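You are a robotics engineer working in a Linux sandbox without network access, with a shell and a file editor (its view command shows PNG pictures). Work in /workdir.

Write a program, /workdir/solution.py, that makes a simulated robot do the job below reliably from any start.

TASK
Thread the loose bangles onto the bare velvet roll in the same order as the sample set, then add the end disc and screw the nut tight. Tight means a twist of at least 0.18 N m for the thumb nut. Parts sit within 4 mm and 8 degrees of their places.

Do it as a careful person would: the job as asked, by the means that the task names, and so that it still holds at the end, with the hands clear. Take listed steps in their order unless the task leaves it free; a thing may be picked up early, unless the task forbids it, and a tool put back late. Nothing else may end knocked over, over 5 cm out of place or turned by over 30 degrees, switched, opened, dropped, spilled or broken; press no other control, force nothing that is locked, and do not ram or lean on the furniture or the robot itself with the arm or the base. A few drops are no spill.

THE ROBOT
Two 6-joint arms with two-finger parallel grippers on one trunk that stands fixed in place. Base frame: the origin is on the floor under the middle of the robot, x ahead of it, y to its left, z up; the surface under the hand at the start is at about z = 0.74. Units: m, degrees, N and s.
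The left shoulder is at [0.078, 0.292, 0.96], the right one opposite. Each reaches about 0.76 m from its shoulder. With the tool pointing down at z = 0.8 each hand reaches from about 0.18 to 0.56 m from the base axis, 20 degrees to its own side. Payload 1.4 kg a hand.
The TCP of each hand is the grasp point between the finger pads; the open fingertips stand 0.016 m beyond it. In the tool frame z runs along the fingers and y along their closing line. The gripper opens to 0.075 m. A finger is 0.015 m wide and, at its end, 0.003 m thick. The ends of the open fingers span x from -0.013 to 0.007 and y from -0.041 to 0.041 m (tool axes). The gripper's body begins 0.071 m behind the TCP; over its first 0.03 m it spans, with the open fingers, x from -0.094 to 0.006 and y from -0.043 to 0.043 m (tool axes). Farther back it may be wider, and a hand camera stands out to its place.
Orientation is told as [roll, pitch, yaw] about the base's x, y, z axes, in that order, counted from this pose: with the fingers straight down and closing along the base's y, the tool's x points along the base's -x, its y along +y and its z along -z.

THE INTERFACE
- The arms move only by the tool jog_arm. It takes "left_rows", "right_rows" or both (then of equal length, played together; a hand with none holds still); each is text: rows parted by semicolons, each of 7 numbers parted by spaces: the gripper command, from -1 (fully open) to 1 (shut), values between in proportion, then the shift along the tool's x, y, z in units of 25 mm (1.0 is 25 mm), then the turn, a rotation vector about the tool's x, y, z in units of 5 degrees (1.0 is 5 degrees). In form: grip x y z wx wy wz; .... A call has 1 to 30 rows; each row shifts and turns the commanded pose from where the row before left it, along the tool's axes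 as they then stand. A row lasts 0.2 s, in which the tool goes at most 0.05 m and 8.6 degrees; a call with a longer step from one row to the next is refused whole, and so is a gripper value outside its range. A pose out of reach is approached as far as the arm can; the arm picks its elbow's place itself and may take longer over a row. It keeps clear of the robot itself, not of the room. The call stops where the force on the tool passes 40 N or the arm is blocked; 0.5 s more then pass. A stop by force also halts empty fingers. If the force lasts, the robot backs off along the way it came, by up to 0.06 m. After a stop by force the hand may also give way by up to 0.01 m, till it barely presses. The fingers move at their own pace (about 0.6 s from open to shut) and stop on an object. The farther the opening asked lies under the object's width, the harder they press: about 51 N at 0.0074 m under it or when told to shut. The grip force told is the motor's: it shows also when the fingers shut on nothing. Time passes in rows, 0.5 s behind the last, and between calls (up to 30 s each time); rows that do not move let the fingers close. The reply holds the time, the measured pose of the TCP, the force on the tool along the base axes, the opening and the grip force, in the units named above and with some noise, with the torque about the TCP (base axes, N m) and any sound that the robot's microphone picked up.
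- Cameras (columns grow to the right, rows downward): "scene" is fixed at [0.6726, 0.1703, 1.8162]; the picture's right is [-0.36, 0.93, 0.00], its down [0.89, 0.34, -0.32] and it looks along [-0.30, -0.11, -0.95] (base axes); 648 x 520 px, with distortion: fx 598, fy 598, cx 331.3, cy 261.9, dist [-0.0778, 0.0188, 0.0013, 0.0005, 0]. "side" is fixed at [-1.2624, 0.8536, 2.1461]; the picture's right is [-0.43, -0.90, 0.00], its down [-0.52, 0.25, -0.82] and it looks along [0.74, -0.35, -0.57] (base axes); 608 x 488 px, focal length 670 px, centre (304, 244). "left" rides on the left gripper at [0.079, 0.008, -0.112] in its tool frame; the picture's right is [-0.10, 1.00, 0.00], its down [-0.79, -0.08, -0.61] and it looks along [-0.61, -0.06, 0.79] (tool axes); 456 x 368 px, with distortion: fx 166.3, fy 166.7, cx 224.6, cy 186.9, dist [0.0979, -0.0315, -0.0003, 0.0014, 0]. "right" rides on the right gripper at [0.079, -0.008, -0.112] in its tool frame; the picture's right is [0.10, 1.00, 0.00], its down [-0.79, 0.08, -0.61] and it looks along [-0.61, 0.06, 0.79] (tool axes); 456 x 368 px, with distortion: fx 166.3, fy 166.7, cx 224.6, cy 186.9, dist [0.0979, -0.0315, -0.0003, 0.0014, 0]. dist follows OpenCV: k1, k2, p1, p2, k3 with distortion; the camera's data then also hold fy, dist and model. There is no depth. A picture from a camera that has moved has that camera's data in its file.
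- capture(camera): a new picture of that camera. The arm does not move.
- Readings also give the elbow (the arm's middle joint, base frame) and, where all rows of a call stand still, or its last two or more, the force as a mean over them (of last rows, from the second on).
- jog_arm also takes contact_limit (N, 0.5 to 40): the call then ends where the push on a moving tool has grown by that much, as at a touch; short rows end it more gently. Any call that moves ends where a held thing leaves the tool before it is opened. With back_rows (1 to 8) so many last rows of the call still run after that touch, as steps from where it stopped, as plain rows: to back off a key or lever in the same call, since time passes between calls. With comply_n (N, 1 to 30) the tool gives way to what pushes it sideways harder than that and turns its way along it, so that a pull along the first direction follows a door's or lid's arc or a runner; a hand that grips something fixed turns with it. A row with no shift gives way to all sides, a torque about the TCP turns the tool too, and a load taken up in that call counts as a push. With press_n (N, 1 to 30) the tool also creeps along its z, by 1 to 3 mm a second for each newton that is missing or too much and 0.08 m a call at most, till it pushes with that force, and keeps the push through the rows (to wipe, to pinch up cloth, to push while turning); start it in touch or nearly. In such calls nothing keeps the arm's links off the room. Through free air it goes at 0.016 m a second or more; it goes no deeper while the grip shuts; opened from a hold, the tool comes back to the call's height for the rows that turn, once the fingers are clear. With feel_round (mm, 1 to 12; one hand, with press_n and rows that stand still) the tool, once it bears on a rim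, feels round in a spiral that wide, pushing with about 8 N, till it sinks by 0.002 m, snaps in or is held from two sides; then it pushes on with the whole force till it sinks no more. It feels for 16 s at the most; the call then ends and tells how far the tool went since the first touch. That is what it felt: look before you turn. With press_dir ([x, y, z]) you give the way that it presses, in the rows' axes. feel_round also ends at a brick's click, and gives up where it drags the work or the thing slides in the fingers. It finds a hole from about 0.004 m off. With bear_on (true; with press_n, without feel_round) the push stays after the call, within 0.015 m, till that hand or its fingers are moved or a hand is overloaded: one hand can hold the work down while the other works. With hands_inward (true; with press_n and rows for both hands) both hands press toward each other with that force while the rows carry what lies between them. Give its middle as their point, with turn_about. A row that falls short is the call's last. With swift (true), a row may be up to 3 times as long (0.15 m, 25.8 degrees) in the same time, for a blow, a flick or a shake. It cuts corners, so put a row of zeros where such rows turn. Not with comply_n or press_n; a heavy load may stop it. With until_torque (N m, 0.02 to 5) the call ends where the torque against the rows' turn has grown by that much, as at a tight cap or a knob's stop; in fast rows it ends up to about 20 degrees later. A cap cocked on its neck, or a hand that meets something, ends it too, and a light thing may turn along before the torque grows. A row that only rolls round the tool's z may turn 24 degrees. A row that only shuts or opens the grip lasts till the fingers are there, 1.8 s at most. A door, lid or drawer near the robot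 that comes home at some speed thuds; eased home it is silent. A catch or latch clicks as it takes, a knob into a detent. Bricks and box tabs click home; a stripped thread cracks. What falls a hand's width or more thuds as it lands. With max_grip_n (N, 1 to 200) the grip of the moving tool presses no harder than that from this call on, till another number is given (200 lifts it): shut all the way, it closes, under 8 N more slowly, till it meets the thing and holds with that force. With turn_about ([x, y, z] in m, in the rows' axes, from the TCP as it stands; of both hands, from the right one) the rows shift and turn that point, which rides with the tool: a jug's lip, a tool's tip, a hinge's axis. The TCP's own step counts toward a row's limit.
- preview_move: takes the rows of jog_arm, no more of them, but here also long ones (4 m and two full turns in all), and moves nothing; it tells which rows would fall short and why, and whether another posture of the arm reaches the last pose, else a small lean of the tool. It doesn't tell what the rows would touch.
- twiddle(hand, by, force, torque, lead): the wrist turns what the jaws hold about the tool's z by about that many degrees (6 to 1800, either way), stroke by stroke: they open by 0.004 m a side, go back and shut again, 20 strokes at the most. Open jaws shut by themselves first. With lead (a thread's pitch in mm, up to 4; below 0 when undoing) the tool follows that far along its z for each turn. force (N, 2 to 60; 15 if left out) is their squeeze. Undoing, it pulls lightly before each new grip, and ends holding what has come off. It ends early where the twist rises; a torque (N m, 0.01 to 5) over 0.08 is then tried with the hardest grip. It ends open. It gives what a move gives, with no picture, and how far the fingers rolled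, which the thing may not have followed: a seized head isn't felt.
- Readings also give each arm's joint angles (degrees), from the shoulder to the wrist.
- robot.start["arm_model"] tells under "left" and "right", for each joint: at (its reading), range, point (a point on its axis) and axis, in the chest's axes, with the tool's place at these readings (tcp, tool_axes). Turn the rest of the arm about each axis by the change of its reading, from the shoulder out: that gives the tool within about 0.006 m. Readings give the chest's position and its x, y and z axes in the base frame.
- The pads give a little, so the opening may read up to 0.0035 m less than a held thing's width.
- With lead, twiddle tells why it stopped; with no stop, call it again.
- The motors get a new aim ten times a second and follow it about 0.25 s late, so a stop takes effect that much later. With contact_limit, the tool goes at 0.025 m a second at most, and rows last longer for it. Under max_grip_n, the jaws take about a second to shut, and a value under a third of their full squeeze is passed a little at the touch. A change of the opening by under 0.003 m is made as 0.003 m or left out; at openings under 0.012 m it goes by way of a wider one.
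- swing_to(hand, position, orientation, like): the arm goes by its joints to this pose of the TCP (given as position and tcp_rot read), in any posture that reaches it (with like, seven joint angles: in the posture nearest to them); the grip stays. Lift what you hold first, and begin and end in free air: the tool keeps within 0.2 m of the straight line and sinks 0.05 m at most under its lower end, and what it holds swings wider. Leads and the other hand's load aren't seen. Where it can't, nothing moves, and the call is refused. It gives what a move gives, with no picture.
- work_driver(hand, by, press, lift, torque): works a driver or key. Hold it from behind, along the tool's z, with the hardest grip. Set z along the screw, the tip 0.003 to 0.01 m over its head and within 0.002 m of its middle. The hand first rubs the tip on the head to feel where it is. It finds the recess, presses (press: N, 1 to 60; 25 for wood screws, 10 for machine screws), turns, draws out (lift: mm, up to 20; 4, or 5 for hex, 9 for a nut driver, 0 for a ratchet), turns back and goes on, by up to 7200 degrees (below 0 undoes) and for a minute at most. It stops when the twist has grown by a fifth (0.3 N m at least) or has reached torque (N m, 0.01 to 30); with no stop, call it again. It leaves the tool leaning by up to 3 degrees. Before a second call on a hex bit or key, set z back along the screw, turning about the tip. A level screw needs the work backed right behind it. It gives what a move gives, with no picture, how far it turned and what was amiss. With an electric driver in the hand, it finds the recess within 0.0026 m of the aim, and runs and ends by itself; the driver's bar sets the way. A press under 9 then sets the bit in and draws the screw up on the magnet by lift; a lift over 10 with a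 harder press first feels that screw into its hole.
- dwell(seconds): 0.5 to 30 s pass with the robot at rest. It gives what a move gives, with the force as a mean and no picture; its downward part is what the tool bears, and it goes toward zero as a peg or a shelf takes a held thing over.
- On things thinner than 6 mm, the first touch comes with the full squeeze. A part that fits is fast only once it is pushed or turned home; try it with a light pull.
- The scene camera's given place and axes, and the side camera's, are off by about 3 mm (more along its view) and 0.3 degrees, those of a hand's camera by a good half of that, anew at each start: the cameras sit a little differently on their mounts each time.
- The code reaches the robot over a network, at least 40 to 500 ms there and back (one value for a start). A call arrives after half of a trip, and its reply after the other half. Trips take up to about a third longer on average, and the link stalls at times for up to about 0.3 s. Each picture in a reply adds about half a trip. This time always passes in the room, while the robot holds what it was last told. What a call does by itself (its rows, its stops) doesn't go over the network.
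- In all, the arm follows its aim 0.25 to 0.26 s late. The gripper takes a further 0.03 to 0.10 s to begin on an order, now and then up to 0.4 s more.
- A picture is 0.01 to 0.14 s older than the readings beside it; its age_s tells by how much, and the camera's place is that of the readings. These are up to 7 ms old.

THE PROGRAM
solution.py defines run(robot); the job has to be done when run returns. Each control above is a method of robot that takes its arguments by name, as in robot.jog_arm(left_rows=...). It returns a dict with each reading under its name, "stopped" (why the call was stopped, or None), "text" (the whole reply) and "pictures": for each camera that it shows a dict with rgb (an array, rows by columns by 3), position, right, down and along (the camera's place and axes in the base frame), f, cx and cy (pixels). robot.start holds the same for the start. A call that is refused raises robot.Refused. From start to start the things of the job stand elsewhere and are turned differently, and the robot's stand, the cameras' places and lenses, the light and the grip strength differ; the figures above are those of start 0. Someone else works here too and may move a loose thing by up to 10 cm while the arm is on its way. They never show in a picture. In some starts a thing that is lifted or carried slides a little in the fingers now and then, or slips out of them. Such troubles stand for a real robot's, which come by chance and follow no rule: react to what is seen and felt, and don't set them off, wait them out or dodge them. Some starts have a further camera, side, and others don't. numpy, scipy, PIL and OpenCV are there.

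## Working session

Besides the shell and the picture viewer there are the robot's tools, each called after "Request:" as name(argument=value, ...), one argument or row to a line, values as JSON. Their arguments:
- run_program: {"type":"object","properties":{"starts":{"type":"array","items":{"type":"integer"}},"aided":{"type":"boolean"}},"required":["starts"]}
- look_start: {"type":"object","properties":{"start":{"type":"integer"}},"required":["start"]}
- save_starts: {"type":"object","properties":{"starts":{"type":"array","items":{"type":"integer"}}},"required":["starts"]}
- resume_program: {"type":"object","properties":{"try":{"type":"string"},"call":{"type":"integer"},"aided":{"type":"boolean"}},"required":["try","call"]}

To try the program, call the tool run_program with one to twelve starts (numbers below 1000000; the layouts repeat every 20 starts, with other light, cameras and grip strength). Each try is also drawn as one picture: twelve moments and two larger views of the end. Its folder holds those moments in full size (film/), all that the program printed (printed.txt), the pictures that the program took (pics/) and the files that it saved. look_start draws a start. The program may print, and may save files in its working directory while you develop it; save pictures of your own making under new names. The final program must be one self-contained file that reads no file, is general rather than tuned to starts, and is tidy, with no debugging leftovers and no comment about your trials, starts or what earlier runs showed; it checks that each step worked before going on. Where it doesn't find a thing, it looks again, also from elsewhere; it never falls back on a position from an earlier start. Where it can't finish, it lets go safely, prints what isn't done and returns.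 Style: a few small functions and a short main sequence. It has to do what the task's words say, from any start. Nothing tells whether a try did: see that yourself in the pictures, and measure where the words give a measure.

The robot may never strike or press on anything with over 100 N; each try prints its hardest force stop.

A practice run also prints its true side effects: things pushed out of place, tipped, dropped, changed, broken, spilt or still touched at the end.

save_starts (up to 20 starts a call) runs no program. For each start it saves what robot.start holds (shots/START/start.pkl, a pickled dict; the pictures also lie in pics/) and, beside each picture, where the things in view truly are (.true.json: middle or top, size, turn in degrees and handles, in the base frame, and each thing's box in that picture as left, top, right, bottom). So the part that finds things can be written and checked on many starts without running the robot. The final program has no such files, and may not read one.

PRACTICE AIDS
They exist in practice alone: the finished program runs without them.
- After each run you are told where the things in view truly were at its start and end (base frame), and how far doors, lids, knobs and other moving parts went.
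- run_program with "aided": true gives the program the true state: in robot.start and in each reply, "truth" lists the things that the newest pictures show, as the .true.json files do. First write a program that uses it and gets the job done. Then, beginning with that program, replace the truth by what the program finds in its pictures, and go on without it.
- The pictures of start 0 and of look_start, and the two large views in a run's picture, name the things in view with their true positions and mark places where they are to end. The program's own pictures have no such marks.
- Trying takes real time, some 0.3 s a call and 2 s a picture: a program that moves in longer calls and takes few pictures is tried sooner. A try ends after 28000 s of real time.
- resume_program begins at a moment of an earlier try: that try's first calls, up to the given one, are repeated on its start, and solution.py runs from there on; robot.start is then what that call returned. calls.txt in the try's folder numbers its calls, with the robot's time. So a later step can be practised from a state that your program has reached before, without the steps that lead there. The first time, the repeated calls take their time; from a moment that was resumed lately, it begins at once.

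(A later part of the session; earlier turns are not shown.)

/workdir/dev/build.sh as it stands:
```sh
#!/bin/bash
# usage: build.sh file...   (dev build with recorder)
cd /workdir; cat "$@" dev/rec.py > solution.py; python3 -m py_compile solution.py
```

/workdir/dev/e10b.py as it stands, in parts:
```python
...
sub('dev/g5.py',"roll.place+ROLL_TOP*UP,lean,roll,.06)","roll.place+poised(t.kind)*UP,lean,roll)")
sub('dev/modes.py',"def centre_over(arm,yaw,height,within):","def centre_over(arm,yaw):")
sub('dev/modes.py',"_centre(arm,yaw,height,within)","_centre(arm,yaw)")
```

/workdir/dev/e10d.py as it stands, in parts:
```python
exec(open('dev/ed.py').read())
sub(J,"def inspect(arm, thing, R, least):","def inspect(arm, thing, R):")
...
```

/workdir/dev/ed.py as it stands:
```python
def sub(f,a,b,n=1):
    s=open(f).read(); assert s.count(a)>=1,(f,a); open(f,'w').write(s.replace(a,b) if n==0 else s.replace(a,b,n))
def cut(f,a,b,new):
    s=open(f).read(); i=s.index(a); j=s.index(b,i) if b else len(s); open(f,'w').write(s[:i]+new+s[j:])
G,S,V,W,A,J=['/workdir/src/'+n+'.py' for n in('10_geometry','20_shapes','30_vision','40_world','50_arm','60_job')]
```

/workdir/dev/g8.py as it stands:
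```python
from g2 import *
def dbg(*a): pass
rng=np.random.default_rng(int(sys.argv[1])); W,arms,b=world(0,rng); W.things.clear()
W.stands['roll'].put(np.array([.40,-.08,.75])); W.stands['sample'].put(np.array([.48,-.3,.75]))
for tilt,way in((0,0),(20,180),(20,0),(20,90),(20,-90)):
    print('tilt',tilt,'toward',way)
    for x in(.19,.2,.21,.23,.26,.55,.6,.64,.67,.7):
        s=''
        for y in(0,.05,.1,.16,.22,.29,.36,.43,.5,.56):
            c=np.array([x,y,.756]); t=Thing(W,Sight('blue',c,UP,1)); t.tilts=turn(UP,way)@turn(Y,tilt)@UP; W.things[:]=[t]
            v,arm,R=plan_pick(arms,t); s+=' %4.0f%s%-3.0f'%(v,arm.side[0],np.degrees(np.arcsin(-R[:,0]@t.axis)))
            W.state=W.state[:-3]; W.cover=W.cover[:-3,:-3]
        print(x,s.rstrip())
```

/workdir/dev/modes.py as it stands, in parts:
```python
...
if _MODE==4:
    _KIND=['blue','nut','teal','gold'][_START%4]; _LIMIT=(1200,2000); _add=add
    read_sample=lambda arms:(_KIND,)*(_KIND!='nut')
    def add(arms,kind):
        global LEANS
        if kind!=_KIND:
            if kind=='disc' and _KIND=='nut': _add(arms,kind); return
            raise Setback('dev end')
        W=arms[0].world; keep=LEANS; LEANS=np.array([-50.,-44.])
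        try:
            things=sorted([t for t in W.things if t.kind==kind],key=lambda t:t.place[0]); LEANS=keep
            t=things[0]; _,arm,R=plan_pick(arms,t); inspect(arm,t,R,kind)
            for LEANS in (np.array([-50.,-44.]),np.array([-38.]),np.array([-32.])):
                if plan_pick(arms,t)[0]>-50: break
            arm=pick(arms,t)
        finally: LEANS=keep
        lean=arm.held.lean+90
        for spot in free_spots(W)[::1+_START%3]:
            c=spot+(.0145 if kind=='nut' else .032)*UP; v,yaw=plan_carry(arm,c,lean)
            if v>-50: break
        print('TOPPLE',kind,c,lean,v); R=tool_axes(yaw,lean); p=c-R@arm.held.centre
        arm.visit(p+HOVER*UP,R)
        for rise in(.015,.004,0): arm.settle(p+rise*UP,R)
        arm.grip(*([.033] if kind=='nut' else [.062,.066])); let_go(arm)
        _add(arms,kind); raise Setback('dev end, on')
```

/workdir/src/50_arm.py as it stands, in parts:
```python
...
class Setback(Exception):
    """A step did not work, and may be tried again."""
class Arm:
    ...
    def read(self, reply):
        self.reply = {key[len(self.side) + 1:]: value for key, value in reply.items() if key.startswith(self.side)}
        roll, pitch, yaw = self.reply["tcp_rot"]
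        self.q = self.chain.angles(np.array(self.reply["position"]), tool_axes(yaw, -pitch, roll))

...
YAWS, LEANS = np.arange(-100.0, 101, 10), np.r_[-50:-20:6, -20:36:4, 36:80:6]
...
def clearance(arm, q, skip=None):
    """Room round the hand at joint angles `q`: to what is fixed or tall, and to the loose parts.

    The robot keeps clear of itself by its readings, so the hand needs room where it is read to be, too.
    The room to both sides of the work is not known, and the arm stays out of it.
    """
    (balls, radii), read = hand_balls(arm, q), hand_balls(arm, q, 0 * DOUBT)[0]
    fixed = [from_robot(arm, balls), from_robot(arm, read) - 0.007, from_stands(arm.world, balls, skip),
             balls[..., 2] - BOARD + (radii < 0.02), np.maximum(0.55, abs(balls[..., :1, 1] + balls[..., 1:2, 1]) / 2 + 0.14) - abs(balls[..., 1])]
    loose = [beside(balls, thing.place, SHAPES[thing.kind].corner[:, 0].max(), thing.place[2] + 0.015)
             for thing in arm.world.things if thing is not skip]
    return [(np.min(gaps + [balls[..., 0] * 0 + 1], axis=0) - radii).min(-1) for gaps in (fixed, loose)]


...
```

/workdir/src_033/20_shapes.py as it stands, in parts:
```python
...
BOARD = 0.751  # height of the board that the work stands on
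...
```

View /workdir/view/a.png

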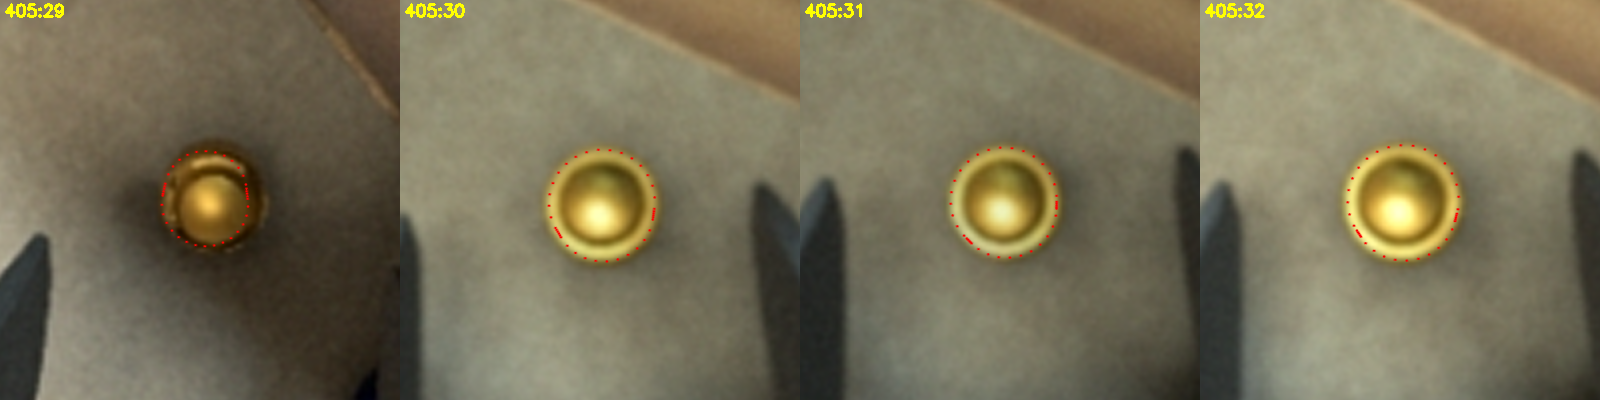

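```bash
cd /workdir && python3 - <<'E'
exec(open('dev/ed.py').read())
sub(A,"balls[..., 2] - BOARD + (radii < 0.02), np.maximum","balls[..., 2] - BOARD - 0.002 + (radii < 0.011), np.maximum")
s=open('dev/modes.py').read()
s=s.replace("read_sample=lambda arms:(_KIND,)*(_KIND!='nut')","read_sample=lambda arms:(_KIND,)*2*(_KIND!='nut')").replace("lean=arm.held.lean+90","lean=min(arm.held.lean+90,54)").replace("        _add(arms,kind); raise Setback('dev end, on')","        _add(arms,kind); kind=='nut' or _add(arms,kind); raise Setback('dev end, on')").replace("['blue','nut','teal','gold'][_START%4]","['blue','green','teal','gold'][_START%4]")
s=s.replace("for LEANS in (np.array([-50.,-44.]),np.array([-38.]),np.array([-32.])):","for LEANS in (np.array([-38.]),np.array([-32.])):")
open('dev/modes.py','w').write(s)
E
sed -i 's/for x in(.19,.2,.21,.23,.26,.55,.6,.64,.67,.7)/for x in(.19,.2,.21,.64)/; s/for y in(0,.05,.1,.16,.22,.29,.36,.43,.5,.56)/for y in(0,.16,.29,.43)/' dev/g8.py; time python3 dev/g8.py 0
```

```text
tilt 0 toward 0
0.19   -24r-8   -24r48   -27l-20  -28l-20
0.2   -17r-20  -17l-20  -17l-20  -17l-20
0.21     6r-8   -17l-16  -17l-20  -17l-16
0.64   -19l42     9l32    10l28     9l32
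tilt 20 toward 180
0.19   -34r-44  -34l-44  -34l-44  -34l-44
0.2   -25r-44  -24l-44  -24l-44  -24l-44
0.21   -22r-38  -22l-38  -22l-38  -22l-38
0.64     9l24     9l24     9l24     9l24
tilt 20 toward 0
0.19     6r28     6r28   -26l-4   -19l-12
0.2     8r8      8r12   -16l-0   -11l24
0.21     9r8      9r12     6l24     8l24
0.64   -25l60   -21l48   -21l48   -21l48
tilt 20 toward 90
0.19   -22r42   -29l-20  -30l-26  -20l-16
0.2   -18l-20  -18l-20  -18l-20  -18l-16
0.21     5r-4   -18l-20  -18l-20  -17l-4
0.64     7l32     8l28     9l32   -18l36
tilt 20 toward -90
0.19   -23l42   -25r-8   -25r-8   -27l-44
0.2   -18r-20  -18r-20  -18l-20  -18l-20
0.21    -3r-8   -18l-8   -18l-8   -18l-20
0.64     7r32   -18l36     9l32     8l28
real	1m17.443s
user	1m9.765s
sys	0m6.872s
```

```bash
cd /workdir && bash dev/build.sh src/*.py dev/dbg.py dev/modes.py && rm -rf src_035 && cp -r src src_035
```

```text
(no output)
```

Request:
run_program(
  starts=[400,406,411,401,837,830,823,827,822,829,831,857],
  aided=true,
)

```text
start 400: the program ran to its end; ended at 884 s after 310 calls; force stops 0; side effects: none; picture: runs/035_start400/film.png
truly, at the start (base frame, m): bare bangle roll middle [0.375, 0.025, 0.841], turned -90.0 degrees; gold chain bangle middle [0.238, -0.109, 0.756], turned -123.0 degrees; teal silk bangle middle [0.321, 0.429, 0.746], turned 128.0 degrees; pearl bangle middle [0.352, -0.334, 0.753], turned -178.0 degrees; blue silk bangle middle [0.268, 0.146, 0.757], turned -173.0 degrees; green silk bangle middle [0.345, -0.18, 0.756], turned -90.0 degrees; broad ruby bangle middle [0.498, 0.164, 0.762], turned 31.0 degrees; green silk bangle middle [0.245, 0.325, 0.756], turned -90.0 degrees; blue silk bangle middle [0.395, -0.076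, 0.757], turned -2.0 degrees; pearl bangle middle [0.361, 0.165, 0.756], turned 161.0 degrees; teal silk bangle middle [0.245, -0.275, 0.757], turned -90.0 degrees; gold chain bangle middle [0.24, 0.245, 0.756], turned 98.0 degrees; end disc middle [0.424, 0.319, 0.756], turned 116.0 degrees; thumb nut middle [0.245, 0.025, 0.761], turned -90.0 degrees; sample bangle set middle [0.444, -0.19, 0.847], turned -90.0 degrees; bangle set board middle [0.345, 0.025, 0.745], turned -90.0 degrees
truly, at the end (base frame, m): bare bangle roll middle [0.375, 0.025, 0.841], turned -90.0 degrees; gold chain bangle middle [0.238, -0.109, 0.756], turned -123.0 degrees; teal silk bangle middle [0.321, 0.429, 0.746], turned 128.0 degrees; pearl bangle middle [0.352, -0.334, 0.753], turned -178.0 degrees; blue silk bangle middle [0.375, 0.025, 0.792], turned 60.0 degrees; green silk bangle middle [0.345, -0.18, 0.756], turned -90.0 degrees; broad ruby bangle middle [0.498, 0.164, 0.762], turned 31.0 degrees; green silk bangle middle [0.245, 0.325, 0.756], turned -90.0 degrees; blue silk bangle middle [0.374, 0.026, 0.779], turned 1.0 degrees; pearl bangle middle [0.361, 0.165, 0.756], turned 161.0 degrees; teal silk bangle middle [0.245, -0.275, 0.757], turned -90.0 degrees; gold chain bangle middle [0.24, 0.245, 0.756], turned 98.0 degrees; end disc middle [0.424, 0.319, 0.756], turned 116.0 degrees; thumb nut middle [0.245, 0.025, 0.761], turned -90.0 degrees

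start 406: the program ran to its end; ended at 664 s after 248 calls; force stops 0; side effects: none; picture: runs/035_start406/film.png
truly, at the start (base frame, m): bare bangle roll middle [0.381, -0.059, 0.841], turned -135.0 degrees; gold chain bangle middle [0.263, -0.206, 0.756], turned -91.0 degrees; teal silk bangle middle [0.365, 0.368, 0.746], turned -130.0 degrees; pearl bangle middle [0.386, -0.386, 0.751], turned -121.0 degrees; blue silk bangle middle [0.219, 0.052, 0.757], turned 163.0 degrees; green silk bangle middle [0.343, -0.219, 0.756], turned -89.0 degrees; broad ruby bangle middle [0.498, 0.152, 0.76], turned 44.0 degrees; green silk bangle middle [0.323, 0.261, 0.756], turned -135.0 degrees; blue silk bangle middle [0.205, -0.079, 0.757], turned -81.0 degrees; pearl bangle middle [0.326, 0.127, 0.756], turned 159.0 degrees; teal silk bangle middle [0.244, -0.315, 0.757], turned -89.0 degrees; gold chain bangle middle [0.236, 0.19, 0.756], turned -89.0 degrees; end disc middle [0.438, 0.278, 0.756], turned 12.0 degrees; thumb nut middle [0.24, -0.015, 0.761], turned -89.0 degrees; bangle set board middle [0.34, -0.014, 0.745], turned -89.0 degrees; sample bangle set middle [0.442, -0.227, 0.847], turned -89.0 degrees
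truly, at the end (base frame, m): bare bangle roll middle [0.381, -0.059, 0.841], turned -135.0 degrees; gold chain bangle middle [0.264, -0.206, 0.756], turned -91.0 degrees; teal silk bangle middle [0.382, -0.059, 0.779], turned 98.0 degrees; pearl bangle middle [0.386, -0.386, 0.751], turned -121.0 degrees; blue silk bangle middle [0.219, 0.052, 0.757], turned 163.0 degrees; green silk bangle middle [0.343, -0.219, 0.756], turned -89.0 degrees; broad ruby bangle middle [0.498, 0.152, 0.76], turned 44.0 degrees; green silk bangle middle [0.324, 0.261, 0.756], turned -135.0 degrees; blue silk bangle middle [0.205, -0.079, 0.757], turned -81.0 degrees; pearl bangle middle [0.327, 0.127, 0.756], turned 159.0 degrees; teal silk bangle middle [0.381, -0.059, 0.792], turned -136.0 degrees; gold chain bangle middle [0.237, 0.19, 0.756], turned -89.0 degrees; end disc middle [0.438, 0.278, 0.756], turned 12.0 degrees; thumb nut middle [0.24, -0.015, 0.761], turned -89.0 degrees; sample bangle set middle [0.442, -0.227, 0.847], turned -89.0 degrees

start 411: the program ran to its end; ended at 930 s after 312 calls; force stops 0; side effects: none; picture: runs/035_start411/film.png
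truly, at the start (base frame, m): bare bangle roll middle [0.384, -0.068, 0.841], turned -141.0 degrees; gold chain bangle middle [0.258, -0.294, 0.756], turned -69.0 degrees; teal silk bangle middle [0.316, 0.368, 0.746], turned -98.0 degrees; pearl bangle middle [0.369, -0.361, 0.756], turned -67.0 degrees; blue silk bangle middle [0.218, 0.053, 0.757], turned -3.0 degrees; green silk bangle middle [0.345, -0.23, 0.756], turned -90.0 degrees; broad ruby bangle middle [0.531, 0.251, 0.752], turned 146.0 degrees; green silk bangle middle [0.224, 0.281, 0.756], turned 24.0 degrees; blue silk bangle middle [0.374, 0.089, 0.757], turned -162.0 degrees; pearl bangle middle [0.345, 0.18, 0.756], turned -90.0 degrees; teal silk bangle middle [0.239, -0.123, 0.757], turned -16.0 degrees; gold chain bangle middle [0.212, 0.166, 0.756], turned -145.0 degrees; end disc middle [0.326, 0.274, 0.756], turned -172.0 degrees; thumb nut middle [0.245, -0.025, 0.761], turned -90.0 degrees; bangle set board middle [0.345, -0.025, 0.745], turned -90.0 degrees; sample bangle set middle [0.444, -0.24, 0.847], turned -90.0 degrees
truly, at the end (base frame, m): bare bangle roll middle [0.384, -0.068, 0.841], turned -141.0 degrees; gold chain bangle middle [0.383, -0.068, 0.778], turned -108.0 degrees; teal silk bangle middle [0.316, 0.368, 0.746], turned -98.0 degrees; pearl bangle middle [0.369, -0.361, 0.756], turned -67.0 degrees; blue silk bangle middle [0.218, 0.053, 0.757], turned -3.0 degrees; green silk bangle middle [0.345, -0.23, 0.756], turned -90.0 degrees; broad ruby bangle middle [0.531, 0.251, 0.752], turned 146.0 degrees; green silk bangle middle [0.224, 0.281, 0.756], turned 24.0 degrees; blue silk bangle middle [0.374, 0.089, 0.757], turned -162.0 degrees; pearl bangle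 middle [0.345, 0.18, 0.756], turned -90.0 degrees; teal silk bangle middle [0.239, -0.123, 0.757], turned -16.0 degrees; gold chain bangle middle [0.383, -0.069, 0.787], turned -107.0 degrees; end disc middle [0.326, 0.274, 0.756], turned -172.0 degrees; thumb nut middle [0.245, -0.025, 0.761], turned -90.0 degrees; sample bangle set middle [0.444, -0.24, 0.847], turned -90.0 degrees

start 401: the program ran to its end; ended at 1037 s after 355 calls; force stops 0; side effects: none; picture: runs/035_start401/film.png
truly, at the start (base frame, m): bare bangle roll middle [0.397, 0.064, 0.841], turned -113.0 degrees; gold chain bangle middle [0.212, -0.189, 0.756], turned 35.0 degrees; teal silk bangle middle [0.357, 0.311, 0.757], turned -91.0 degrees; pearl bangle middle [0.335, -0.355, 0.751], turned -168.0 degrees; blue silk bangle middle [0.214, 0.1, 0.757], turned -89.0 degrees; green silk bangle middle [0.206, 0.009, 0.756], turned -179.0 degrees; broad ruby bangle middle [0.506, 0.214, 0.762], turned 28.0 degrees; green silk bangle middle [0.44, 0.422, 0.745], turned -100.0 degrees; blue silk bangle middle [0.329, -0.155, 0.757], turned -74.0 degrees; pearl bangle middle [0.355, 0.216, 0.756], turned -91.0 degrees; teal silk bangle middle [0.213, -0.286, 0.757], turned 0.0 degrees; gold chain bangle middle [0.212, 0.237, 0.756], turned 70.0 degrees; end disc middle [0.34, 0.424, 0.745], turned -73.0 degrees; thumb nut middle [0.278, -0.007, 0.761], turned -74.0 degrees; sample bangle set middle [0.446, -0.206, 0.847], turned -91.0 degrees; bangle set board middle [0.351, 0.011, 0.745], turned -91.0 degrees
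truly, at the end (base frame, m): bare bangle roll middle [0.397, 0.064, 0.841], turned -113.0 degrees; gold chain bangle middle [0.212, -0.189, 0.756], turned 35.0 degrees; teal silk bangle middle [0.357, 0.311, 0.757], turned -91.0 degrees; pearl bangle middle [0.335, -0.355, 0.751], turned -168.0 degrees; blue silk bangle middle [0.214, 0.1, 0.757], turned -89.0 degrees; green silk bangle middle [0.359, -0.069, 0.781], turned -24.0 degrees; broad ruby bangle middle [0.507, 0.214, 0.762], turned 28.0 degrees; green silk bangle middle [0.397, 0.065, 0.778], turned -148.0 degrees; blue silk bangle middle [0.329, -0.155, 0.757], turned -74.0 degrees; pearl bangle middle [0.355, 0.216, 0.756], turned -91.0 degrees; teal silk bangle middle [0.213, -0.286, 0.757], turned 0.0 degrees; gold chain bangle middle [0.212, 0.237, 0.756], turned 70.0 degrees; end disc middle [0.34, 0.424, 0.745], turned -73.0 degrees; thumb nut middle [0.276, -0.012, 0.761], turned -71.0 degrees; bangle set board middle [0.351, 0.011, 0.745], turned -91.0 degrees; sample bangle set middle [0.446, -0.206, 0.847], turned -91.0 degrees

start 837: the program ran to its end; ended at 2096 s after 1168 calls; force stops 0; side effects: none; picture: runs/035_start837/film.png
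truly, at the start (base frame, m): bare bangle roll middle [0.38, -0.081, 0.841], turned -90.0 degrees; gold chain bangle middle [0.302, -0.317, 0.756], turned 86.0 degrees; teal silk bangle middle [0.434, 0.329, 0.746], turned 122.0 degrees; pearl bangle middle [0.365, -0.45, 0.751], turned -21.0 degrees; blue silk bangle middle [0.199, 0.018, 0.756], turned -173.0 degrees; green silk bangle middle [0.371, -0.191, 0.756], turned -10.0 degrees; broad ruby bangle middle [0.492, 0.138, 0.763], turned -93.0 degrees; green silk bangle middle [0.255, 0.296, 0.75], turned 89.0 degrees; blue silk bangle middle [0.234, -0.186, 0.757], turned -179.0 degrees; pearl bangle middle [0.368, 0.038, 0.756], turned 6.0 degrees; teal silk bangle middle [0.263, -0.414, 0.757], turned 55.0 degrees; gold chain bangle middle [0.21, 0.112, 0.756], turned 146.0 degrees; end disc middle [0.449, 0.219, 0.756], turned -90.0 degrees; thumb nut middle [0.25, -0.05, 0.761], turned -26.0 degrees; sample bangle set middle [0.45, -0.296, 0.847], turned -90.0 degrees; bangle set board middle [0.35, -0.081, 0.745], turned -90.0 degrees
truly, at the end (base frame, m): bare bangle roll middle [0.381, -0.083, 0.841], turned -98.0 degrees; gold chain bangle middle [0.381, -0.084, 0.778], turned 153.0 degrees; teal silk bangle middle [0.381, -0.083, 0.887], turned 58.0 degrees; pearl bangle middle [0.381, -0.084, 0.799], turned 40.0 degrees; blue silk bangle middle [0.381, -0.084, 0.865], turned 147.0 degrees; green silk bangle middle [0.38, -0.083, 0.821], turned -57.0 degrees; broad ruby bangle middle [0.382, -0.084, 0.838], turned -128.0 degrees; green silk bangle middle [0.38, -0.084, 0.855], turned -54.0 degrees; blue silk bangle middle [0.381, -0.083, 0.81], turned -10.0 degrees; pearl bangle middle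 [0.381, -0.084, 0.876], turned -17.0 degrees; teal silk bangle middle [0.381, -0.083, 0.789], turned 151.0 degrees; gold chain bangle middle [0.381, -0.083, 0.898], turned -128.0 degrees; end disc middle [0.38, -0.083, 0.918], turned -133.0 degrees; thumb nut middle [0.381, -0.083, 0.933], turned -62.0 degrees; sample bangle set middle [0.45, -0.296, 0.847], turned -90.0 degrees

start 830: the program ran to its end; ended at 2563 s after 1213 calls; force stops 0; side effects: none; picture: runs/035_start830/film.png
truly, at the start (base frame, m): bare bangle roll middle [0.525, -0.075, 0.841], turned -90.0 degrees; gold chain bangle middle [0.372, -0.293, 0.756], turned 170.0 degrees; teal silk bangle middle [0.55, 0.322, 0.746], turned 7.0 degrees; pearl bangle middle [0.561, -0.414, 0.756], turned 168.0 degrees; blue silk bangle middle [0.354, -0.016, 0.757], turned 91.0 degrees; green silk bangle middle [0.481, -0.282, 0.756], turned -67.0 degrees; broad ruby bangle middle [0.638, -0.048, 0.763], turned -40.0 degrees; green silk bangle middle [0.406, 0.235, 0.756], turned 8.0 degrees; blue silk bangle middle [0.395, -0.185, 0.757], turned -90.0 degrees; pearl bangle middle [0.502, 0.099, 0.756], turned -54.0 degrees; teal silk bangle middle [0.377, -0.428, 0.756], turned -87.0 degrees; gold chain bangle middle [0.352, 0.144, 0.756], turned 167.0 degrees; end disc middle [0.596, 0.2, 0.756], turned 82.0 degrees; thumb nut middle [0.419, -0.078, 0.761], turned -36.0 degrees; bangle set board middle [0.495, -0.075, 0.745], turned -90.0 degrees; sample bangle set middle [0.594, -0.29, 0.847], turned -90.0 degrees
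truly, at the end (base frame, m): bare bangle roll middle [0.526, -0.074, 0.841], turned -99.0 degrees; gold chain bangle middle [0.525, -0.074, 0.898], turned -177.0 degrees; teal silk bangle middle [0.526, -0.073, 0.789], turned -58.0 degrees; pearl bangle middle [0.526, -0.074, 0.799], turned -162.0 degrees; blue silk bangle middle [0.526, -0.074, 0.81], turned 64.0 degrees; green silk bangle middle [0.526, -0.074, 0.821], turned -42.0 degrees; broad ruby bangle middle [0.526, -0.075, 0.838], turned -58.0 degrees; green silk bangle middle [0.526, -0.075, 0.855], turned -54.0 degrees; blue silk bangle middle [0.525, -0.074, 0.865], turned -88.0 degrees; pearl bangle middle [0.525, -0.074, 0.876], turned -79.0 degrees; teal silk bangle middle [0.525, -0.074, 0.887], turned -54.0 degrees; gold chain bangle middle [0.526, -0.073, 0.778], turned 126.0 degrees; end disc middle [0.527, -0.074, 0.918], turned 23.0 degrees; thumb nut middle [0.526, -0.074, 0.933], turned -22.0 degrees

start 823: the program ran to its end; ended at 2766 s after 1418 calls; force stops 0; side effects: none; picture: runs/035_start823/film.png
truly, at the start (base frame, m): bare bangle roll middle [0.528, -0.065, 0.841], turned -89.0 degrees; gold chain bangle middle [0.377, -0.235, 0.756], turned 166.0 degrees; teal silk bangle middle [0.405, 0.323, 0.746], turned -72.0 degrees; pearl bangle middle [0.502, -0.365, 0.756], turned -89.0 degrees; blue silk bangle middle [0.359, -0.138, 0.757], turned -133.0 degrees; green silk bangle middle [0.501, -0.271, 0.756], turned -89.0 degrees; broad ruby bangle middle [0.587, 0.063, 0.763], turned 163.0 degrees; green silk bangle middle [0.393, 0.233, 0.756], turned -89.0 degrees; blue silk bangle middle [0.496, 0.05, 0.757], turned -3.0 degrees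; pearl bangle middle [0.523, 0.164, 0.756], turned -52.0 degrees; teal silk bangle middle [0.349, -0.38, 0.755], turned 88.0 degrees; gold chain bangle middle [0.388, 0.057, 0.756], turned 98.0 degrees; end disc middle [0.576, 0.272, 0.756], turned -22.0 degrees; thumb nut middle [0.411, -0.025, 0.761], turned -116.0 degrees; bangle set board middle [0.498, -0.066, 0.745], turned -89.0 degrees; sample bangle set middle [0.6, -0.279, 0.847], turned -89.0 degrees
truly, at the end (base frame, m): bare bangle roll middle [0.527, -0.065, 0.841], turned -102.0 degrees; gold chain bangle middle [0.527, -0.065, 0.778], turned 169.0 degrees; teal silk bangle middle [0.527, -0.065, 0.887], turned -74.0 degrees; pearl bangle middle [0.527, -0.064, 0.799], turned -102.0 degrees; blue silk bangle middle [0.528, -0.066, 0.81], turned -159.0 degrees; green silk bangle middle [0.527, -0.065, 0.821], turned -65.0 degrees; broad ruby bangle middle [0.526, -0.065, 0.838], turned 127.0 degrees; green silk bangle middle [0.526, -0.066, 0.855], turned -144.0 degrees; blue silk bangle middle [0.527, -0.065, 0.865], turned -6.0 degrees; pearl bangle middle [0.527, -0.066, 0.876], turned -104.0 degrees; teal silk bangle middle [0.526, -0.065, 0.789], turned 132.0 degrees; gold chain bangle middle [0.527, -0.065, 0.898], turned 64.0 degrees; end disc middle [0.528, -0.066, 0.918], turned -89.0 degrees; thumb nut middle [0.527, -0.065, 0.933], turned -112.0 degrees

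start 827: the program ran to its end; ended at 2649 s after 1282 calls; force stops 0; side effects: none; picture: runs/035_start827/film.png
truly, at the start (base frame, m): bare bangle roll middle [0.495, -0.164, 0.841], turned 151.0 degrees; gold chain bangle middle [0.345, -0.33, 0.756], turned -90.0 degrees; teal silk bangle middle [0.508, 0.268, 0.746], turned 118.0 degrees; pearl bangle middle [0.511, -0.525, 0.745], turned -94.0 degrees; blue silk bangle middle [0.308, -0.045, 0.757], turned -126.0 degrees; green silk bangle middle [0.439, -0.376, 0.756], turned -8.0 degrees; broad ruby bangle middle [0.563, -0.006, 0.763], turned 26.0 degrees; green silk bangle middle [0.409, 0.266, 0.745], turned 84.0 degrees; blue silk bangle middle [0.367, -0.244, 0.757], turned -177.0 degrees; pearl bangle middle [0.432, -0.009, 0.756], turned -27.0 degrees; teal silk bangle middle [0.326, -0.428, 0.757], turned 72.0 degrees; gold chain bangle middle [0.345, 0.08, 0.756], turned -90.0 degrees; end disc middle [0.545, 0.175, 0.756], turned -90.0 degrees; thumb nut middle [0.384, -0.145, 0.761], turned 15.0 degrees; sample bangle set middle [0.544, -0.34, 0.847], turned -90.0 degrees; bangle set board middle [0.445, -0.125, 0.745], turned -90.0 degrees
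truly, at the end (base frame, m): bare bangle roll middle [0.495, -0.166, 0.841], turned 147.0 degrees; gold chain bangle middle [0.495, -0.167, 0.898], turned -70.0 degrees; teal silk bangle middle [0.496, -0.167, 0.887], turned 36.0 degrees; pearl bangle middle [0.495, -0.167, 0.876], turned -52.0 degrees; blue silk bangle middle [0.495, -0.166, 0.81], turned -156.0 degrees; green silk bangle middle [0.495, -0.166, 0.821], turned -13.0 degrees; broad ruby bangle middle [0.494, -0.166, 0.838], turned 7.0 degrees; green silk bangle middle [0.495, -0.165, 0.855], turned -65.0 degrees; blue silk bangle middle [0.496, -0.166, 0.865], turned -174.0 degrees; pearl bangle middle [0.495, -0.166, 0.799], turned -48.0 degrees; teal silk bangle middle [0.495, -0.166, 0.789], turned 116.0 degrees; gold chain bangle middle [0.494, -0.166, 0.778], turned -129.0 degrees; end disc middle [0.494, -0.166, 0.918], turned -161.0 degrees; thumb nut middle [0.495, -0.166, 0.933], turned 62.0 degrees; sample bangle set middle [0.544, -0.34, 0.847], turned -90.0 degrees; bangle set board middle [0.445, -0.125, 0.745], turned -90.0 degrees

start 822: the program ran to its end; ended at 2193 s after 1089 calls; force stops 0; side effects: none; picture: runs/035_start822/film.png
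truly, at the start (base frame, m): bare bangle roll middle [0.389, 0.029, 0.841], turned 85.0 degrees; gold chain bangle middle [0.245, -0.23, 0.756], turned -90.0 degrees; teal silk bangle middle [0.23, 0.372, 0.746], turned -103.0 degrees; pearl bangle middle [0.444, -0.403, 0.749], turned -17.0 degrees; blue silk bangle middle [0.209, 0.034, 0.757], turned -25.0 degrees; green silk bangle middle [0.327, -0.213, 0.756], turned 6.0 degrees; broad ruby bangle middle [0.543, 0.236, 0.752], turned 117.0 degrees; green silk bangle middle [0.245, 0.275, 0.756], turned -90.0 degrees; blue silk bangle middle [0.276, -0.131, 0.757], turned -176.0 degrees; pearl bangle middle [0.345, 0.18, 0.756], turned -90.0 degrees; teal silk bangle middle [0.234, -0.36, 0.757], turned 81.0 degrees; gold chain bangle middle [0.245, 0.18, 0.756], turned -90.0 degrees; end disc middle [0.331, 0.348, 0.751], turned 136.0 degrees; thumb nut middle [0.326, -0.065, 0.761], turned 84.0 degrees; bangle set board middle [0.345, -0.025, 0.745], turned -90.0 degrees; sample bangle set middle [0.444, -0.24, 0.847], turned -90.0 degrees
truly, at the end (base frame, m): bare bangle roll middle [0.392, 0.03, 0.841], turned 78.0 degrees; gold chain bangle middle [0.391, 0.031, 0.898], turned -124.0 degrees; teal silk bangle middle [0.392, 0.03, 0.789], turned -118.0 degrees; pearl bangle middle [0.391, 0.031, 0.876], turned -39.0 degrees; blue silk bangle middle [0.391, 0.031, 0.865], turned -9.0 degrees; green silk bangle middle [0.391, 0.03, 0.821], turned 55.0 degrees; broad ruby bangle middle [0.391, 0.031, 0.838], turned 80.0 degrees; green silk bangle middle [0.391, 0.03, 0.855], turned 159.0 degrees; blue silk bangle middle [0.391, 0.031, 0.81], turned -144.0 degrees; pearl bangle middle [0.391, 0.031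, 0.799], turned -114.0 degrees; teal silk bangle middle [0.391, 0.031, 0.887], turned -117.0 degrees; gold chain bangle middle [0.392, 0.031, 0.778], turned -140.0 degrees; end disc middle [0.392, 0.031, 0.918], turned 68.0 degrees; thumb nut middle [0.392, 0.03, 0.933], turned 129.0 degrees; sample bangle set middle [0.444, -0.24, 0.847], turned -90.0 degrees

start 829: the program ran to its end; ended at 2807 s after 1001 calls; force stops 0; side effects: none; picture: runs/035_start829/film.png
truly, at the start (base frame, m): bare bangle roll middle [0.425, -0.022, 0.841], turned -90.0 degrees; gold chain bangle middle [0.292, -0.154, 0.756], turned -33.0 degrees; teal silk bangle middle [0.406, 0.297, 0.757], turned 92.0 degrees; pearl bangle middle [0.396, -0.398, 0.75], turned 89.0 degrees; blue silk bangle middle [0.274, 0.004, 0.757], turned -105.0 degrees; green silk bangle middle [0.382, -0.199, 0.756], turned -93.0 degrees; broad ruby bangle middle [0.503, 0.138, 0.763], turned -77.0 degrees; green silk bangle middle [0.294, 0.319, 0.756], turned -125.0 degrees; blue silk bangle middle [0.31, 0.1, 0.757], turned 5.0 degrees; pearl bangle middle [0.394, 0.183, 0.756], turned -90.0 degrees; teal silk bangle middle [0.295, -0.356, 0.757], turned -55.0 degrees; gold chain bangle middle [0.294, 0.182, 0.756], turned -90.0 degrees; end disc middle [0.493, 0.279, 0.756], turned -90.0 degrees; thumb nut middle [0.329, -0.069, 0.761], turned 43.0 degrees; bangle set board middle [0.395, -0.022, 0.745], turned -90.0 degrees; sample bangle set middle [0.496, -0.236, 0.847], turned -90.0 degrees
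truly, at the end (base frame, m): bare bangle roll middle [0.425, -0.022, 0.841], turned -90.0 degrees; gold chain bangle middle [0.292, -0.154, 0.756], turned -33.0 degrees; teal silk bangle middle [0.425, -0.022, 0.789], turned 65.0 degrees; pearl bangle middle [0.396, -0.398, 0.75], turned 89.0 degrees; blue silk bangle middle [0.274, 0.004, 0.757], turned -105.0 degrees; green silk bangle middle [0.425, -0.022, 0.822], turned -36.0 degrees; broad ruby bangle middle [0.503, 0.138, 0.763], turned -77.0 degrees; green silk bangle middle [0.294, 0.319, 0.756], turned -125.0 degrees; blue silk bangle middle [0.425, -0.022, 0.811], turned -25.0 degrees; pearl bangle middle [0.425, -0.022, 0.8], turned -114.0 degrees; teal silk bangle middle [0.295, -0.356, 0.757], turned -55.0 degrees; gold chain bangle middle [0.426, -0.021, 0.778], turned -119.0 degrees; end disc middle [0.493, 0.279, 0.756], turned -90.0 degrees; thumb nut middle [0.329, -0.069, 0.761], turned 43.0 degrees

start 831: the program ran to its end; ended at 2047 s after 1127 calls; force stops 0; side effects: none; picture: runs/035_start831/film.png
truly, at the start (base frame, m): bare bangle roll middle [0.384, -0.068, 0.841], turned -141.0 degrees; gold chain bangle middle [0.258, -0.294, 0.756], turned -69.0 degrees; teal silk bangle middle [0.316, 0.368, 0.746], turned -98.0 degrees; pearl bangle middle [0.369, -0.361, 0.756], turned -67.0 degrees; blue silk bangle middle [0.218, 0.053, 0.757], turned -3.0 degrees; green silk bangle middle [0.345, -0.23, 0.756], turned -90.0 degrees; broad ruby bangle middle [0.531, 0.251, 0.752], turned 146.0 degrees; green silk bangle middle [0.224, 0.281, 0.756], turned 24.0 degrees; blue silk bangle middle [0.374, 0.089, 0.757], turned -162.0 degrees; pearl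 bangle middle [0.345, 0.18, 0.756], turned -90.0 degrees; teal silk bangle middle [0.239, -0.123, 0.757], turned -16.0 degrees; gold chain bangle middle [0.212, 0.166, 0.756], turned -145.0 degrees; end disc middle [0.326, 0.274, 0.756], turned -172.0 degrees; thumb nut middle [0.245, -0.025, 0.761], turned -90.0 degrees; bangle set board middle [0.345, -0.025, 0.745], turned -90.0 degrees; sample bangle set middle [0.444, -0.24, 0.847], turned -90.0 degrees
truly, at the end (base frame, m): bare bangle roll middle [0.382, -0.071, 0.841], turned -148.0 degrees; gold chain bangle middle [0.382, -0.071, 0.778], turned -119.0 degrees; teal silk bangle middle [0.382, -0.071, 0.789], turned 155.0 degrees; pearl bangle middle [0.382, -0.072, 0.799], turned -25.0 degrees; blue silk bangle middle [0.381, -0.071, 0.865], turned -114.0 degrees; green silk bangle middle [0.381, -0.072, 0.821], turned -70.0 degrees; broad ruby bangle middle [0.381, -0.071, 0.838], turned 94.0 degrees; green silk bangle middle [0.382, -0.071, 0.855], turned 26.0 degrees; blue silk bangle middle [0.382, -0.072, 0.81], turned 171.0 degrees; pearl bangle middle [0.381, -0.071, 0.876], turned -121.0 degrees; teal silk bangle middle [0.381, -0.071, 0.887], turned -51.0 degrees; gold chain bangle middle [0.381, -0.071, 0.898], turned -143.0 degrees; end disc middle [0.381, -0.071, 0.918], turned 168.0 degrees; thumb nut middle [0.382, -0.071, 0.933], turned -171.0 degrees; sample bangle set middle [0.443, -0.24, 0.847], turned -90.0 degrees

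start 857: the program ran to its end; ended at 2073 s after 1164 calls; force stops 0; side effects: none; picture: runs/035_start857/film.png
truly, at the start (base frame, m): bare bangle roll middle [0.38, -0.081, 0.841], turned -90.0 degrees; gold chain bangle middle [0.302, -0.317, 0.756], turned 86.0 degrees; teal silk bangle middle [0.434, 0.329, 0.746], turned 122.0 degrees; pearl bangle middle [0.365, -0.45, 0.751], turned -21.0 degrees; blue silk bangle middle [0.199, 0.018, 0.756], turned -173.0 degrees; green silk bangle middle [0.371, -0.191, 0.756], turned -10.0 degrees; broad ruby bangle middle [0.492, 0.138, 0.763], turned -93.0 degrees; green silk bangle middle [0.255, 0.296, 0.75], turned 89.0 degrees; blue silk bangle middle [0.234, -0.186, 0.757], turned -179.0 degrees; pearl bangle middle [0.368, 0.038, 0.756], turned 6.0 degrees; teal silk bangle middle [0.263, -0.414, 0.757], turned 55.0 degrees; gold chain bangle middle [0.21, 0.112, 0.756], turned 146.0 degrees; end disc middle [0.449, 0.219, 0.756], turned -90.0 degrees; thumb nut middle [0.25, -0.05, 0.761], turned -26.0 degrees; sample bangle set middle [0.45, -0.296, 0.847], turned -90.0 degrees; bangle set board middle [0.35, -0.081, 0.745], turned -90.0 degrees
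truly, at the end (base frame, m): bare bangle roll middle [0.381, -0.084, 0.841], turned -94.0 degrees; gold chain bangle middle [0.38, -0.085, 0.778], turned 156.0 degrees; teal silk bangle middle [0.38, -0.084, 0.887], turned 62.0 degrees; pearl bangle middle [0.38, -0.084, 0.876], turned 83.0 degrees; blue silk bangle middle [0.381, -0.085, 0.81], turned -70.0 degrees; green silk bangle middle [0.381, -0.084, 0.821], turned 72.0 degrees; broad ruby bangle middle [0.381, -0.084, 0.838], turned -125.0 degrees; green silk bangle middle [0.38, -0.083, 0.855], turned -49.0 degrees; blue silk bangle middle [0.38, -0.085, 0.865], turned 107.0 degrees; pearl bangle middle [0.381, -0.084, 0.799], turned -10.0 degrees; teal silk bangle middle [0.38, -0.085, 0.789], turned 156.0 degrees; gold chain bangle middle [0.38, -0.084, 0.898], turned 37.0 degrees; end disc middle [0.38, -0.083, 0.918], turned -130.0 degrees; thumb nut middle [0.381, -0.084, 0.933], turned -63.0 degrees; sample bangle set middle [0.45, -0.296, 0.847], turned -90.0 degrees
```

```bash
cd /workdir
python3 dev/s4.py 035 | sed -e 's/<<LEFT[^>]*>>//g; s/ *([-+][0-9.]*,[-+][0-9.]*) ON//g' | cut -c1-900; sed -n '/===== ruby/,$p' runs/035_start829/out.txt | grep -v "RENEW\|LEFT" | cut -c1-190 | head -24;  grep -m1 "map" runs/035_start829/out.txt
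```

```text
400: | bl@114 REMAP  setdown <<Not finished: dev end, on. On the roll: blue, blue; the nut  @77>>
401: | gr@112 REMAP <<the green part is out of reach @60>> REMAP <<the green part is out of reach @77>> REMAP <<the green part is out of reach @94>>
406: | te@120 <<the hand does not get to the teal part @25>>  setdown <<Not finished: dev end, on. On the roll: teal, teal; the nut  @60>>
411: | go@114 REMAP  setdown <<Not finished: dev end, on. On the roll: gold, gold; the nut  @77>>
822: | go@186 | te@281 | pe@394 | bl@489 | gr@573 | ru@695 | gr@793 | bl@899  setdown | pe@1044 <<the pearl part is not in the fingers @135>> | te@1173  (+0.0,+0.0) 137/0[+0.3 q0.8] | go@1267 (+0.0,+0.0) 147/0[+0.4 q0.7] | di@1364 (+0.6,-0.8) | nu@1454 (+0.0,+0.0) tight after 5.7 turns <<The set is threaded and the nut is tight. @225>>
823: | go@155 | te@241 | pe@359  (+0.9,-0.5) 146/18[-0.3 q0.7] Nr ON | bl@536 | gr@657 | ru@757  setdown | gr@944 setdown | bl@1114 | pe@1188  setdown | te@1346 <<the hand does not get to the teal part @184>>  setdown (+0.0,+0.0) 137/0[+0.3 q0.8] | go@1554 (+1.3,+0.4) 147/0[+0.5 q0.7] | di@1655 setdown (+0.9,-0.5) | nu@1812 (+0.0,+0.0) tight after 5.9 turns <<The set is threaded and the nut is tight. @283>>
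827: | go@177 | te@277 | pe@376 | bl@473  (+1.0,-0.3) 147/15[-0.4 q0.8] Nr ON | gr@642 | ru@731  (+1.0,-0.3) 153/14[-0.2 q0.6] Nr ON | gr@894 <<the hand does not get to the green part @121>> setdown  (+0.3,+1.0) 146/17[-0.5 q0.7] Nr ON | bl@1172 | pe@1262 | te@1349  setdown  (+0.0,+0.0) 137/0[+0.3 q0.7] | go@1518  (+3.2,+0.1) 152/10[-0.1 q0.5] Nr 147/0[+0.5 q0.8] | di@1686 setdown (+1.0,-0.3) | nu@1858 (+0.0,+0.0) tight after 5.7 turns <<The set is threaded and the nut is tight. @274>>
829: | go@161 | te@237 | pe@329 | bl@412 | gr@517 | ru@595 REMAP <<no ruby part is found within reach @109>> REMAP <<no ruby part is found within reach @130>> REMAP <<no ruby part is found within reach @148>> REMAP <<no ruby part is found within reach @169>> REMAP <<no ruby part is found within reach @190>> REMAP <<no ruby part is found within reach @211>> REMAP <<no ruby part is found within reach @229>> REMAP <<no ruby part is found within reach @250>> REMAP <<no ruby part is found within reach @272>> <<Not finished: the ruby part does not get onto the roll. On t @272>>
830: | go@164 | te@240 <<the teal part is not in the fingers @36>> setdown | pe@466 | bl@550 | gr@636 | ru@720  setdown | gr@887  setdown | bl@1069 | pe@1158 | te@1246 (+0.0,+0.0) 137/0[+0.3 q0.7] | go@1333  (+0.9,-0.4) 147/0[+0.5 q0.8] | di@1425 setdown (+0.0,+0.0) | nu@1581 (+0.0,+0.0) tight after 5.7 turns <<The set is threaded and the nut is tight. @241>>
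831: | go@161 | te@257 | pe@349 | bl@436 | gr@519 | ru@596[+0.1 q0.2] | gr@674  setdown | bl@830 | pe@900 | te@989  (+0.8,-0.6) 137/0[+0.3 q0.8] | go@1065  setdown  (+0.0,+0.0) 147/0[+0.4 q0.8] | di@1217 (+0.0,+0.0) | nu@1305 <<the nut part is not where it was @190>> (+0.0,+0.0) tight after 6.0 turns <<The set is threaded and the nut is tight. @228>>
837: | go@163 | te@230 | pe@310 | bl@386 | gr@472 | ru@558[+0.1 q0.3] | gr@634 | bl@730  setdown | pe@865  <<the pearl part has turned in the fingers @142>> setdown ON[-0.3 q0.3] ON[-0.3 q0.2] ON[-0.2 q0.3][+0.5 q0.5] | te@1099  (+0.0,+0.0) 137/0[+0.1 q0.8] | go@1172  (+0.0,+0.0) 147/0[+0.5 q0.8] | di@1292 (+0.0,+0.0) | nu@1409 (+0.0,+0.0) tight after 6.0 turns <<The set is threaded and the nut is tight. @246>>
857: | go@160 | te@232 | pe@319 | bl@404 <<the blue part is not in the fingers @62>>  <<the blue part is not in the fingers @67>> setdown | gr@624 | ru@701[+0.1 q0.2] | gr@791 | bl@874 | pe@964 (-0.8,+0.6) 146/17[-0.4 q0.7] Nl ON | te@1130 (+0.0,+0.0) 137/0[+0.1 q0.8] | go@1206  (-1.3,-0.5) 147/0[+0.4 q0.7] | di@1316 (+0.0,+0.0) | nu@1395 (+0.0,+0.0) tight after 6.0 turns <<The set is threaded and the nut is tight. @247>>
[286|85|595] ===== ruby
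[292|86|618] inspect left pearl [0.508 0.133 0.761] tilt 0 pearl q0.58 d (-0.7 +0.3 +2.3) tilt 0 T(+82.8 +155.0 -38.5) tilt 0 
[298|87|648] inspect right pearl [ 0.394 -0.4    0.752] tilt 11 pearl q0.74 d (-0.8 +0.2 +0.8) tilt 11 T(-2.4 -2.2 +2.3) tilt 11 
[303|88|670] inspect right nut [ 0.304 -0.113  0.759] tilt 0 none T(-25.4 -43.9 -2.3) tilt 0 
[307|89|691] inspect right nut [ 0.329 -0.072  0.76 ] tilt 0 nut q0.85 d (-1.9 -1.8 +0.3) tilt 0 T(-0.1 -2.8 -1.5) tilt 0 
[312|90|713] inspect right nut [ 0.304 -0.113  0.759] tilt 0 none T(-25.3 -43.8 -2.4) tilt 0 
[317|91|734] inspect right nut [ 0.304 -0.113  0.759] tilt 0 none T(-25.3 -43.8 -2.4) tilt 0 
[367|107|836] map blue(0.28,0.00) disc(0.49,0.27) gold(0.29,-0.16) green(0.30,0.32) nut(0.33,-0.07) pearl(0.39,-0.40) ruby(0.50,0.14) teal(0.29,-0.36)
[371|108|874] inspect left pearl [0.506 0.133 0.762] tilt 0 pearl q0.56 d (-0.1 -0.0 +1.2) tilt 0 T(+81.2 +154.9 -38.4) tilt 0 
[377|109|902] inspect right pearl [ 0.394 -0.401  0.752] tilt 11 pearl q0.72 d (-0.4 +0.1 +0.5) tilt 11 T(-1.6 -2.7 +1.5) tilt 11 
[377|109|902] no ruby part is found within reach; trying again
[429|125|1005] map blue(0.28,0.00) disc(0.49,0.27) gold(0.29,-0.16) green(0.30,0.32) nut(0.33,-0.07) pearl(0.37,-0.09) pearl(0.39,-0.40) ruby(0.50,0.13) teal(0.29,-0.36)
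[433|126|1044] inspect left pearl [0.506 0.133 0.761] tilt 0 pearl q0.56 d (+0.3 -0.2 +0.5) tilt 0 T(+81.2 +154.8 -39.3) tilt 0 
[439|127|1072] inspect right pearl [ 0.394 -0.4    0.752] tilt 11 pearl q0.73 d (-0.2 +0.1 -0.1) tilt 11 T(-2.3 -1.7 +2.1) tilt 11 
[445|128|1101] inspect left pearl [ 0.366 -0.093  0.756] tilt 26 none T(-58.5 -70.8 -44.5) tilt 0 
[453|129|1137] inspect right pearl [ 0.366 -0.093  0.756] tilt 26 none T(-58.6 -70.8 -44.5) tilt 0 
[460|130|1170] inspect left pearl [ 0.367 -0.093  0.756] tilt 26 none T(-58.4 -70.8 -44.4) tilt 0 
[460|130|1170] no ruby part is found within reach; trying again
[513|146|1274] map blue(0.28,0.00) disc(0.49,0.27) gold(0.29,-0.16) green(0.30,0.32) nut(0.33,-0.07) pearl(0.40,-0.40) ruby(0.50,0.14) teal(0.30,-0.36)
[520|147|1328] inspect left pearl [0.506 0.132 0.76 ] tilt 0 pearl q0.58 d (-0.4 -0.0 +1.1) tilt 0 T(+81.1 +153.8 -39.5) tilt 0 
[526|148|1354] inspect right pearl [ 0.394 -0.399  0.752] tilt 11 pearl q0.75 d (-0.2 +0.1 +0.0) tilt 11 T(-1.8 -1.2 +1.6) tilt 11 
[526|148|1354] no ruby part is found within reach; trying again
[578|164|1457] map blue(0.28,0.00) disc(0.49,0.27) gold(0.29,-0.16) green(0.30,0.32) nut(0.33,-0.07) pearl(0.36,-0.08) pearl(0.40,-0.40) ruby(0.50,0.14) teal(0.30,-0.36)
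[582|165|1496] inspect left pearl [0.506 0.133 0.761] tilt 0 pearl q0.55 d (-0.0 -0.1 +0.7) tilt 0 T(+81.2 +154.9 -39.1) tilt 0 
[54|16|113] map blue(0.28,0.00) blue(0.31,0.10) disc(0.49,0.27) gold(0.29,-0.16) gold(0.30,0.18) green(0.30,0.32) green(0.38,-0.20) nut(0.30,-0.11) nut(0.33,-0.07) pearl(0.39,-0.40) pearl(0.39,0.18) ruby(0.50,0.13) teal(0.29,-0.36) teal(0.41,0.29)
```

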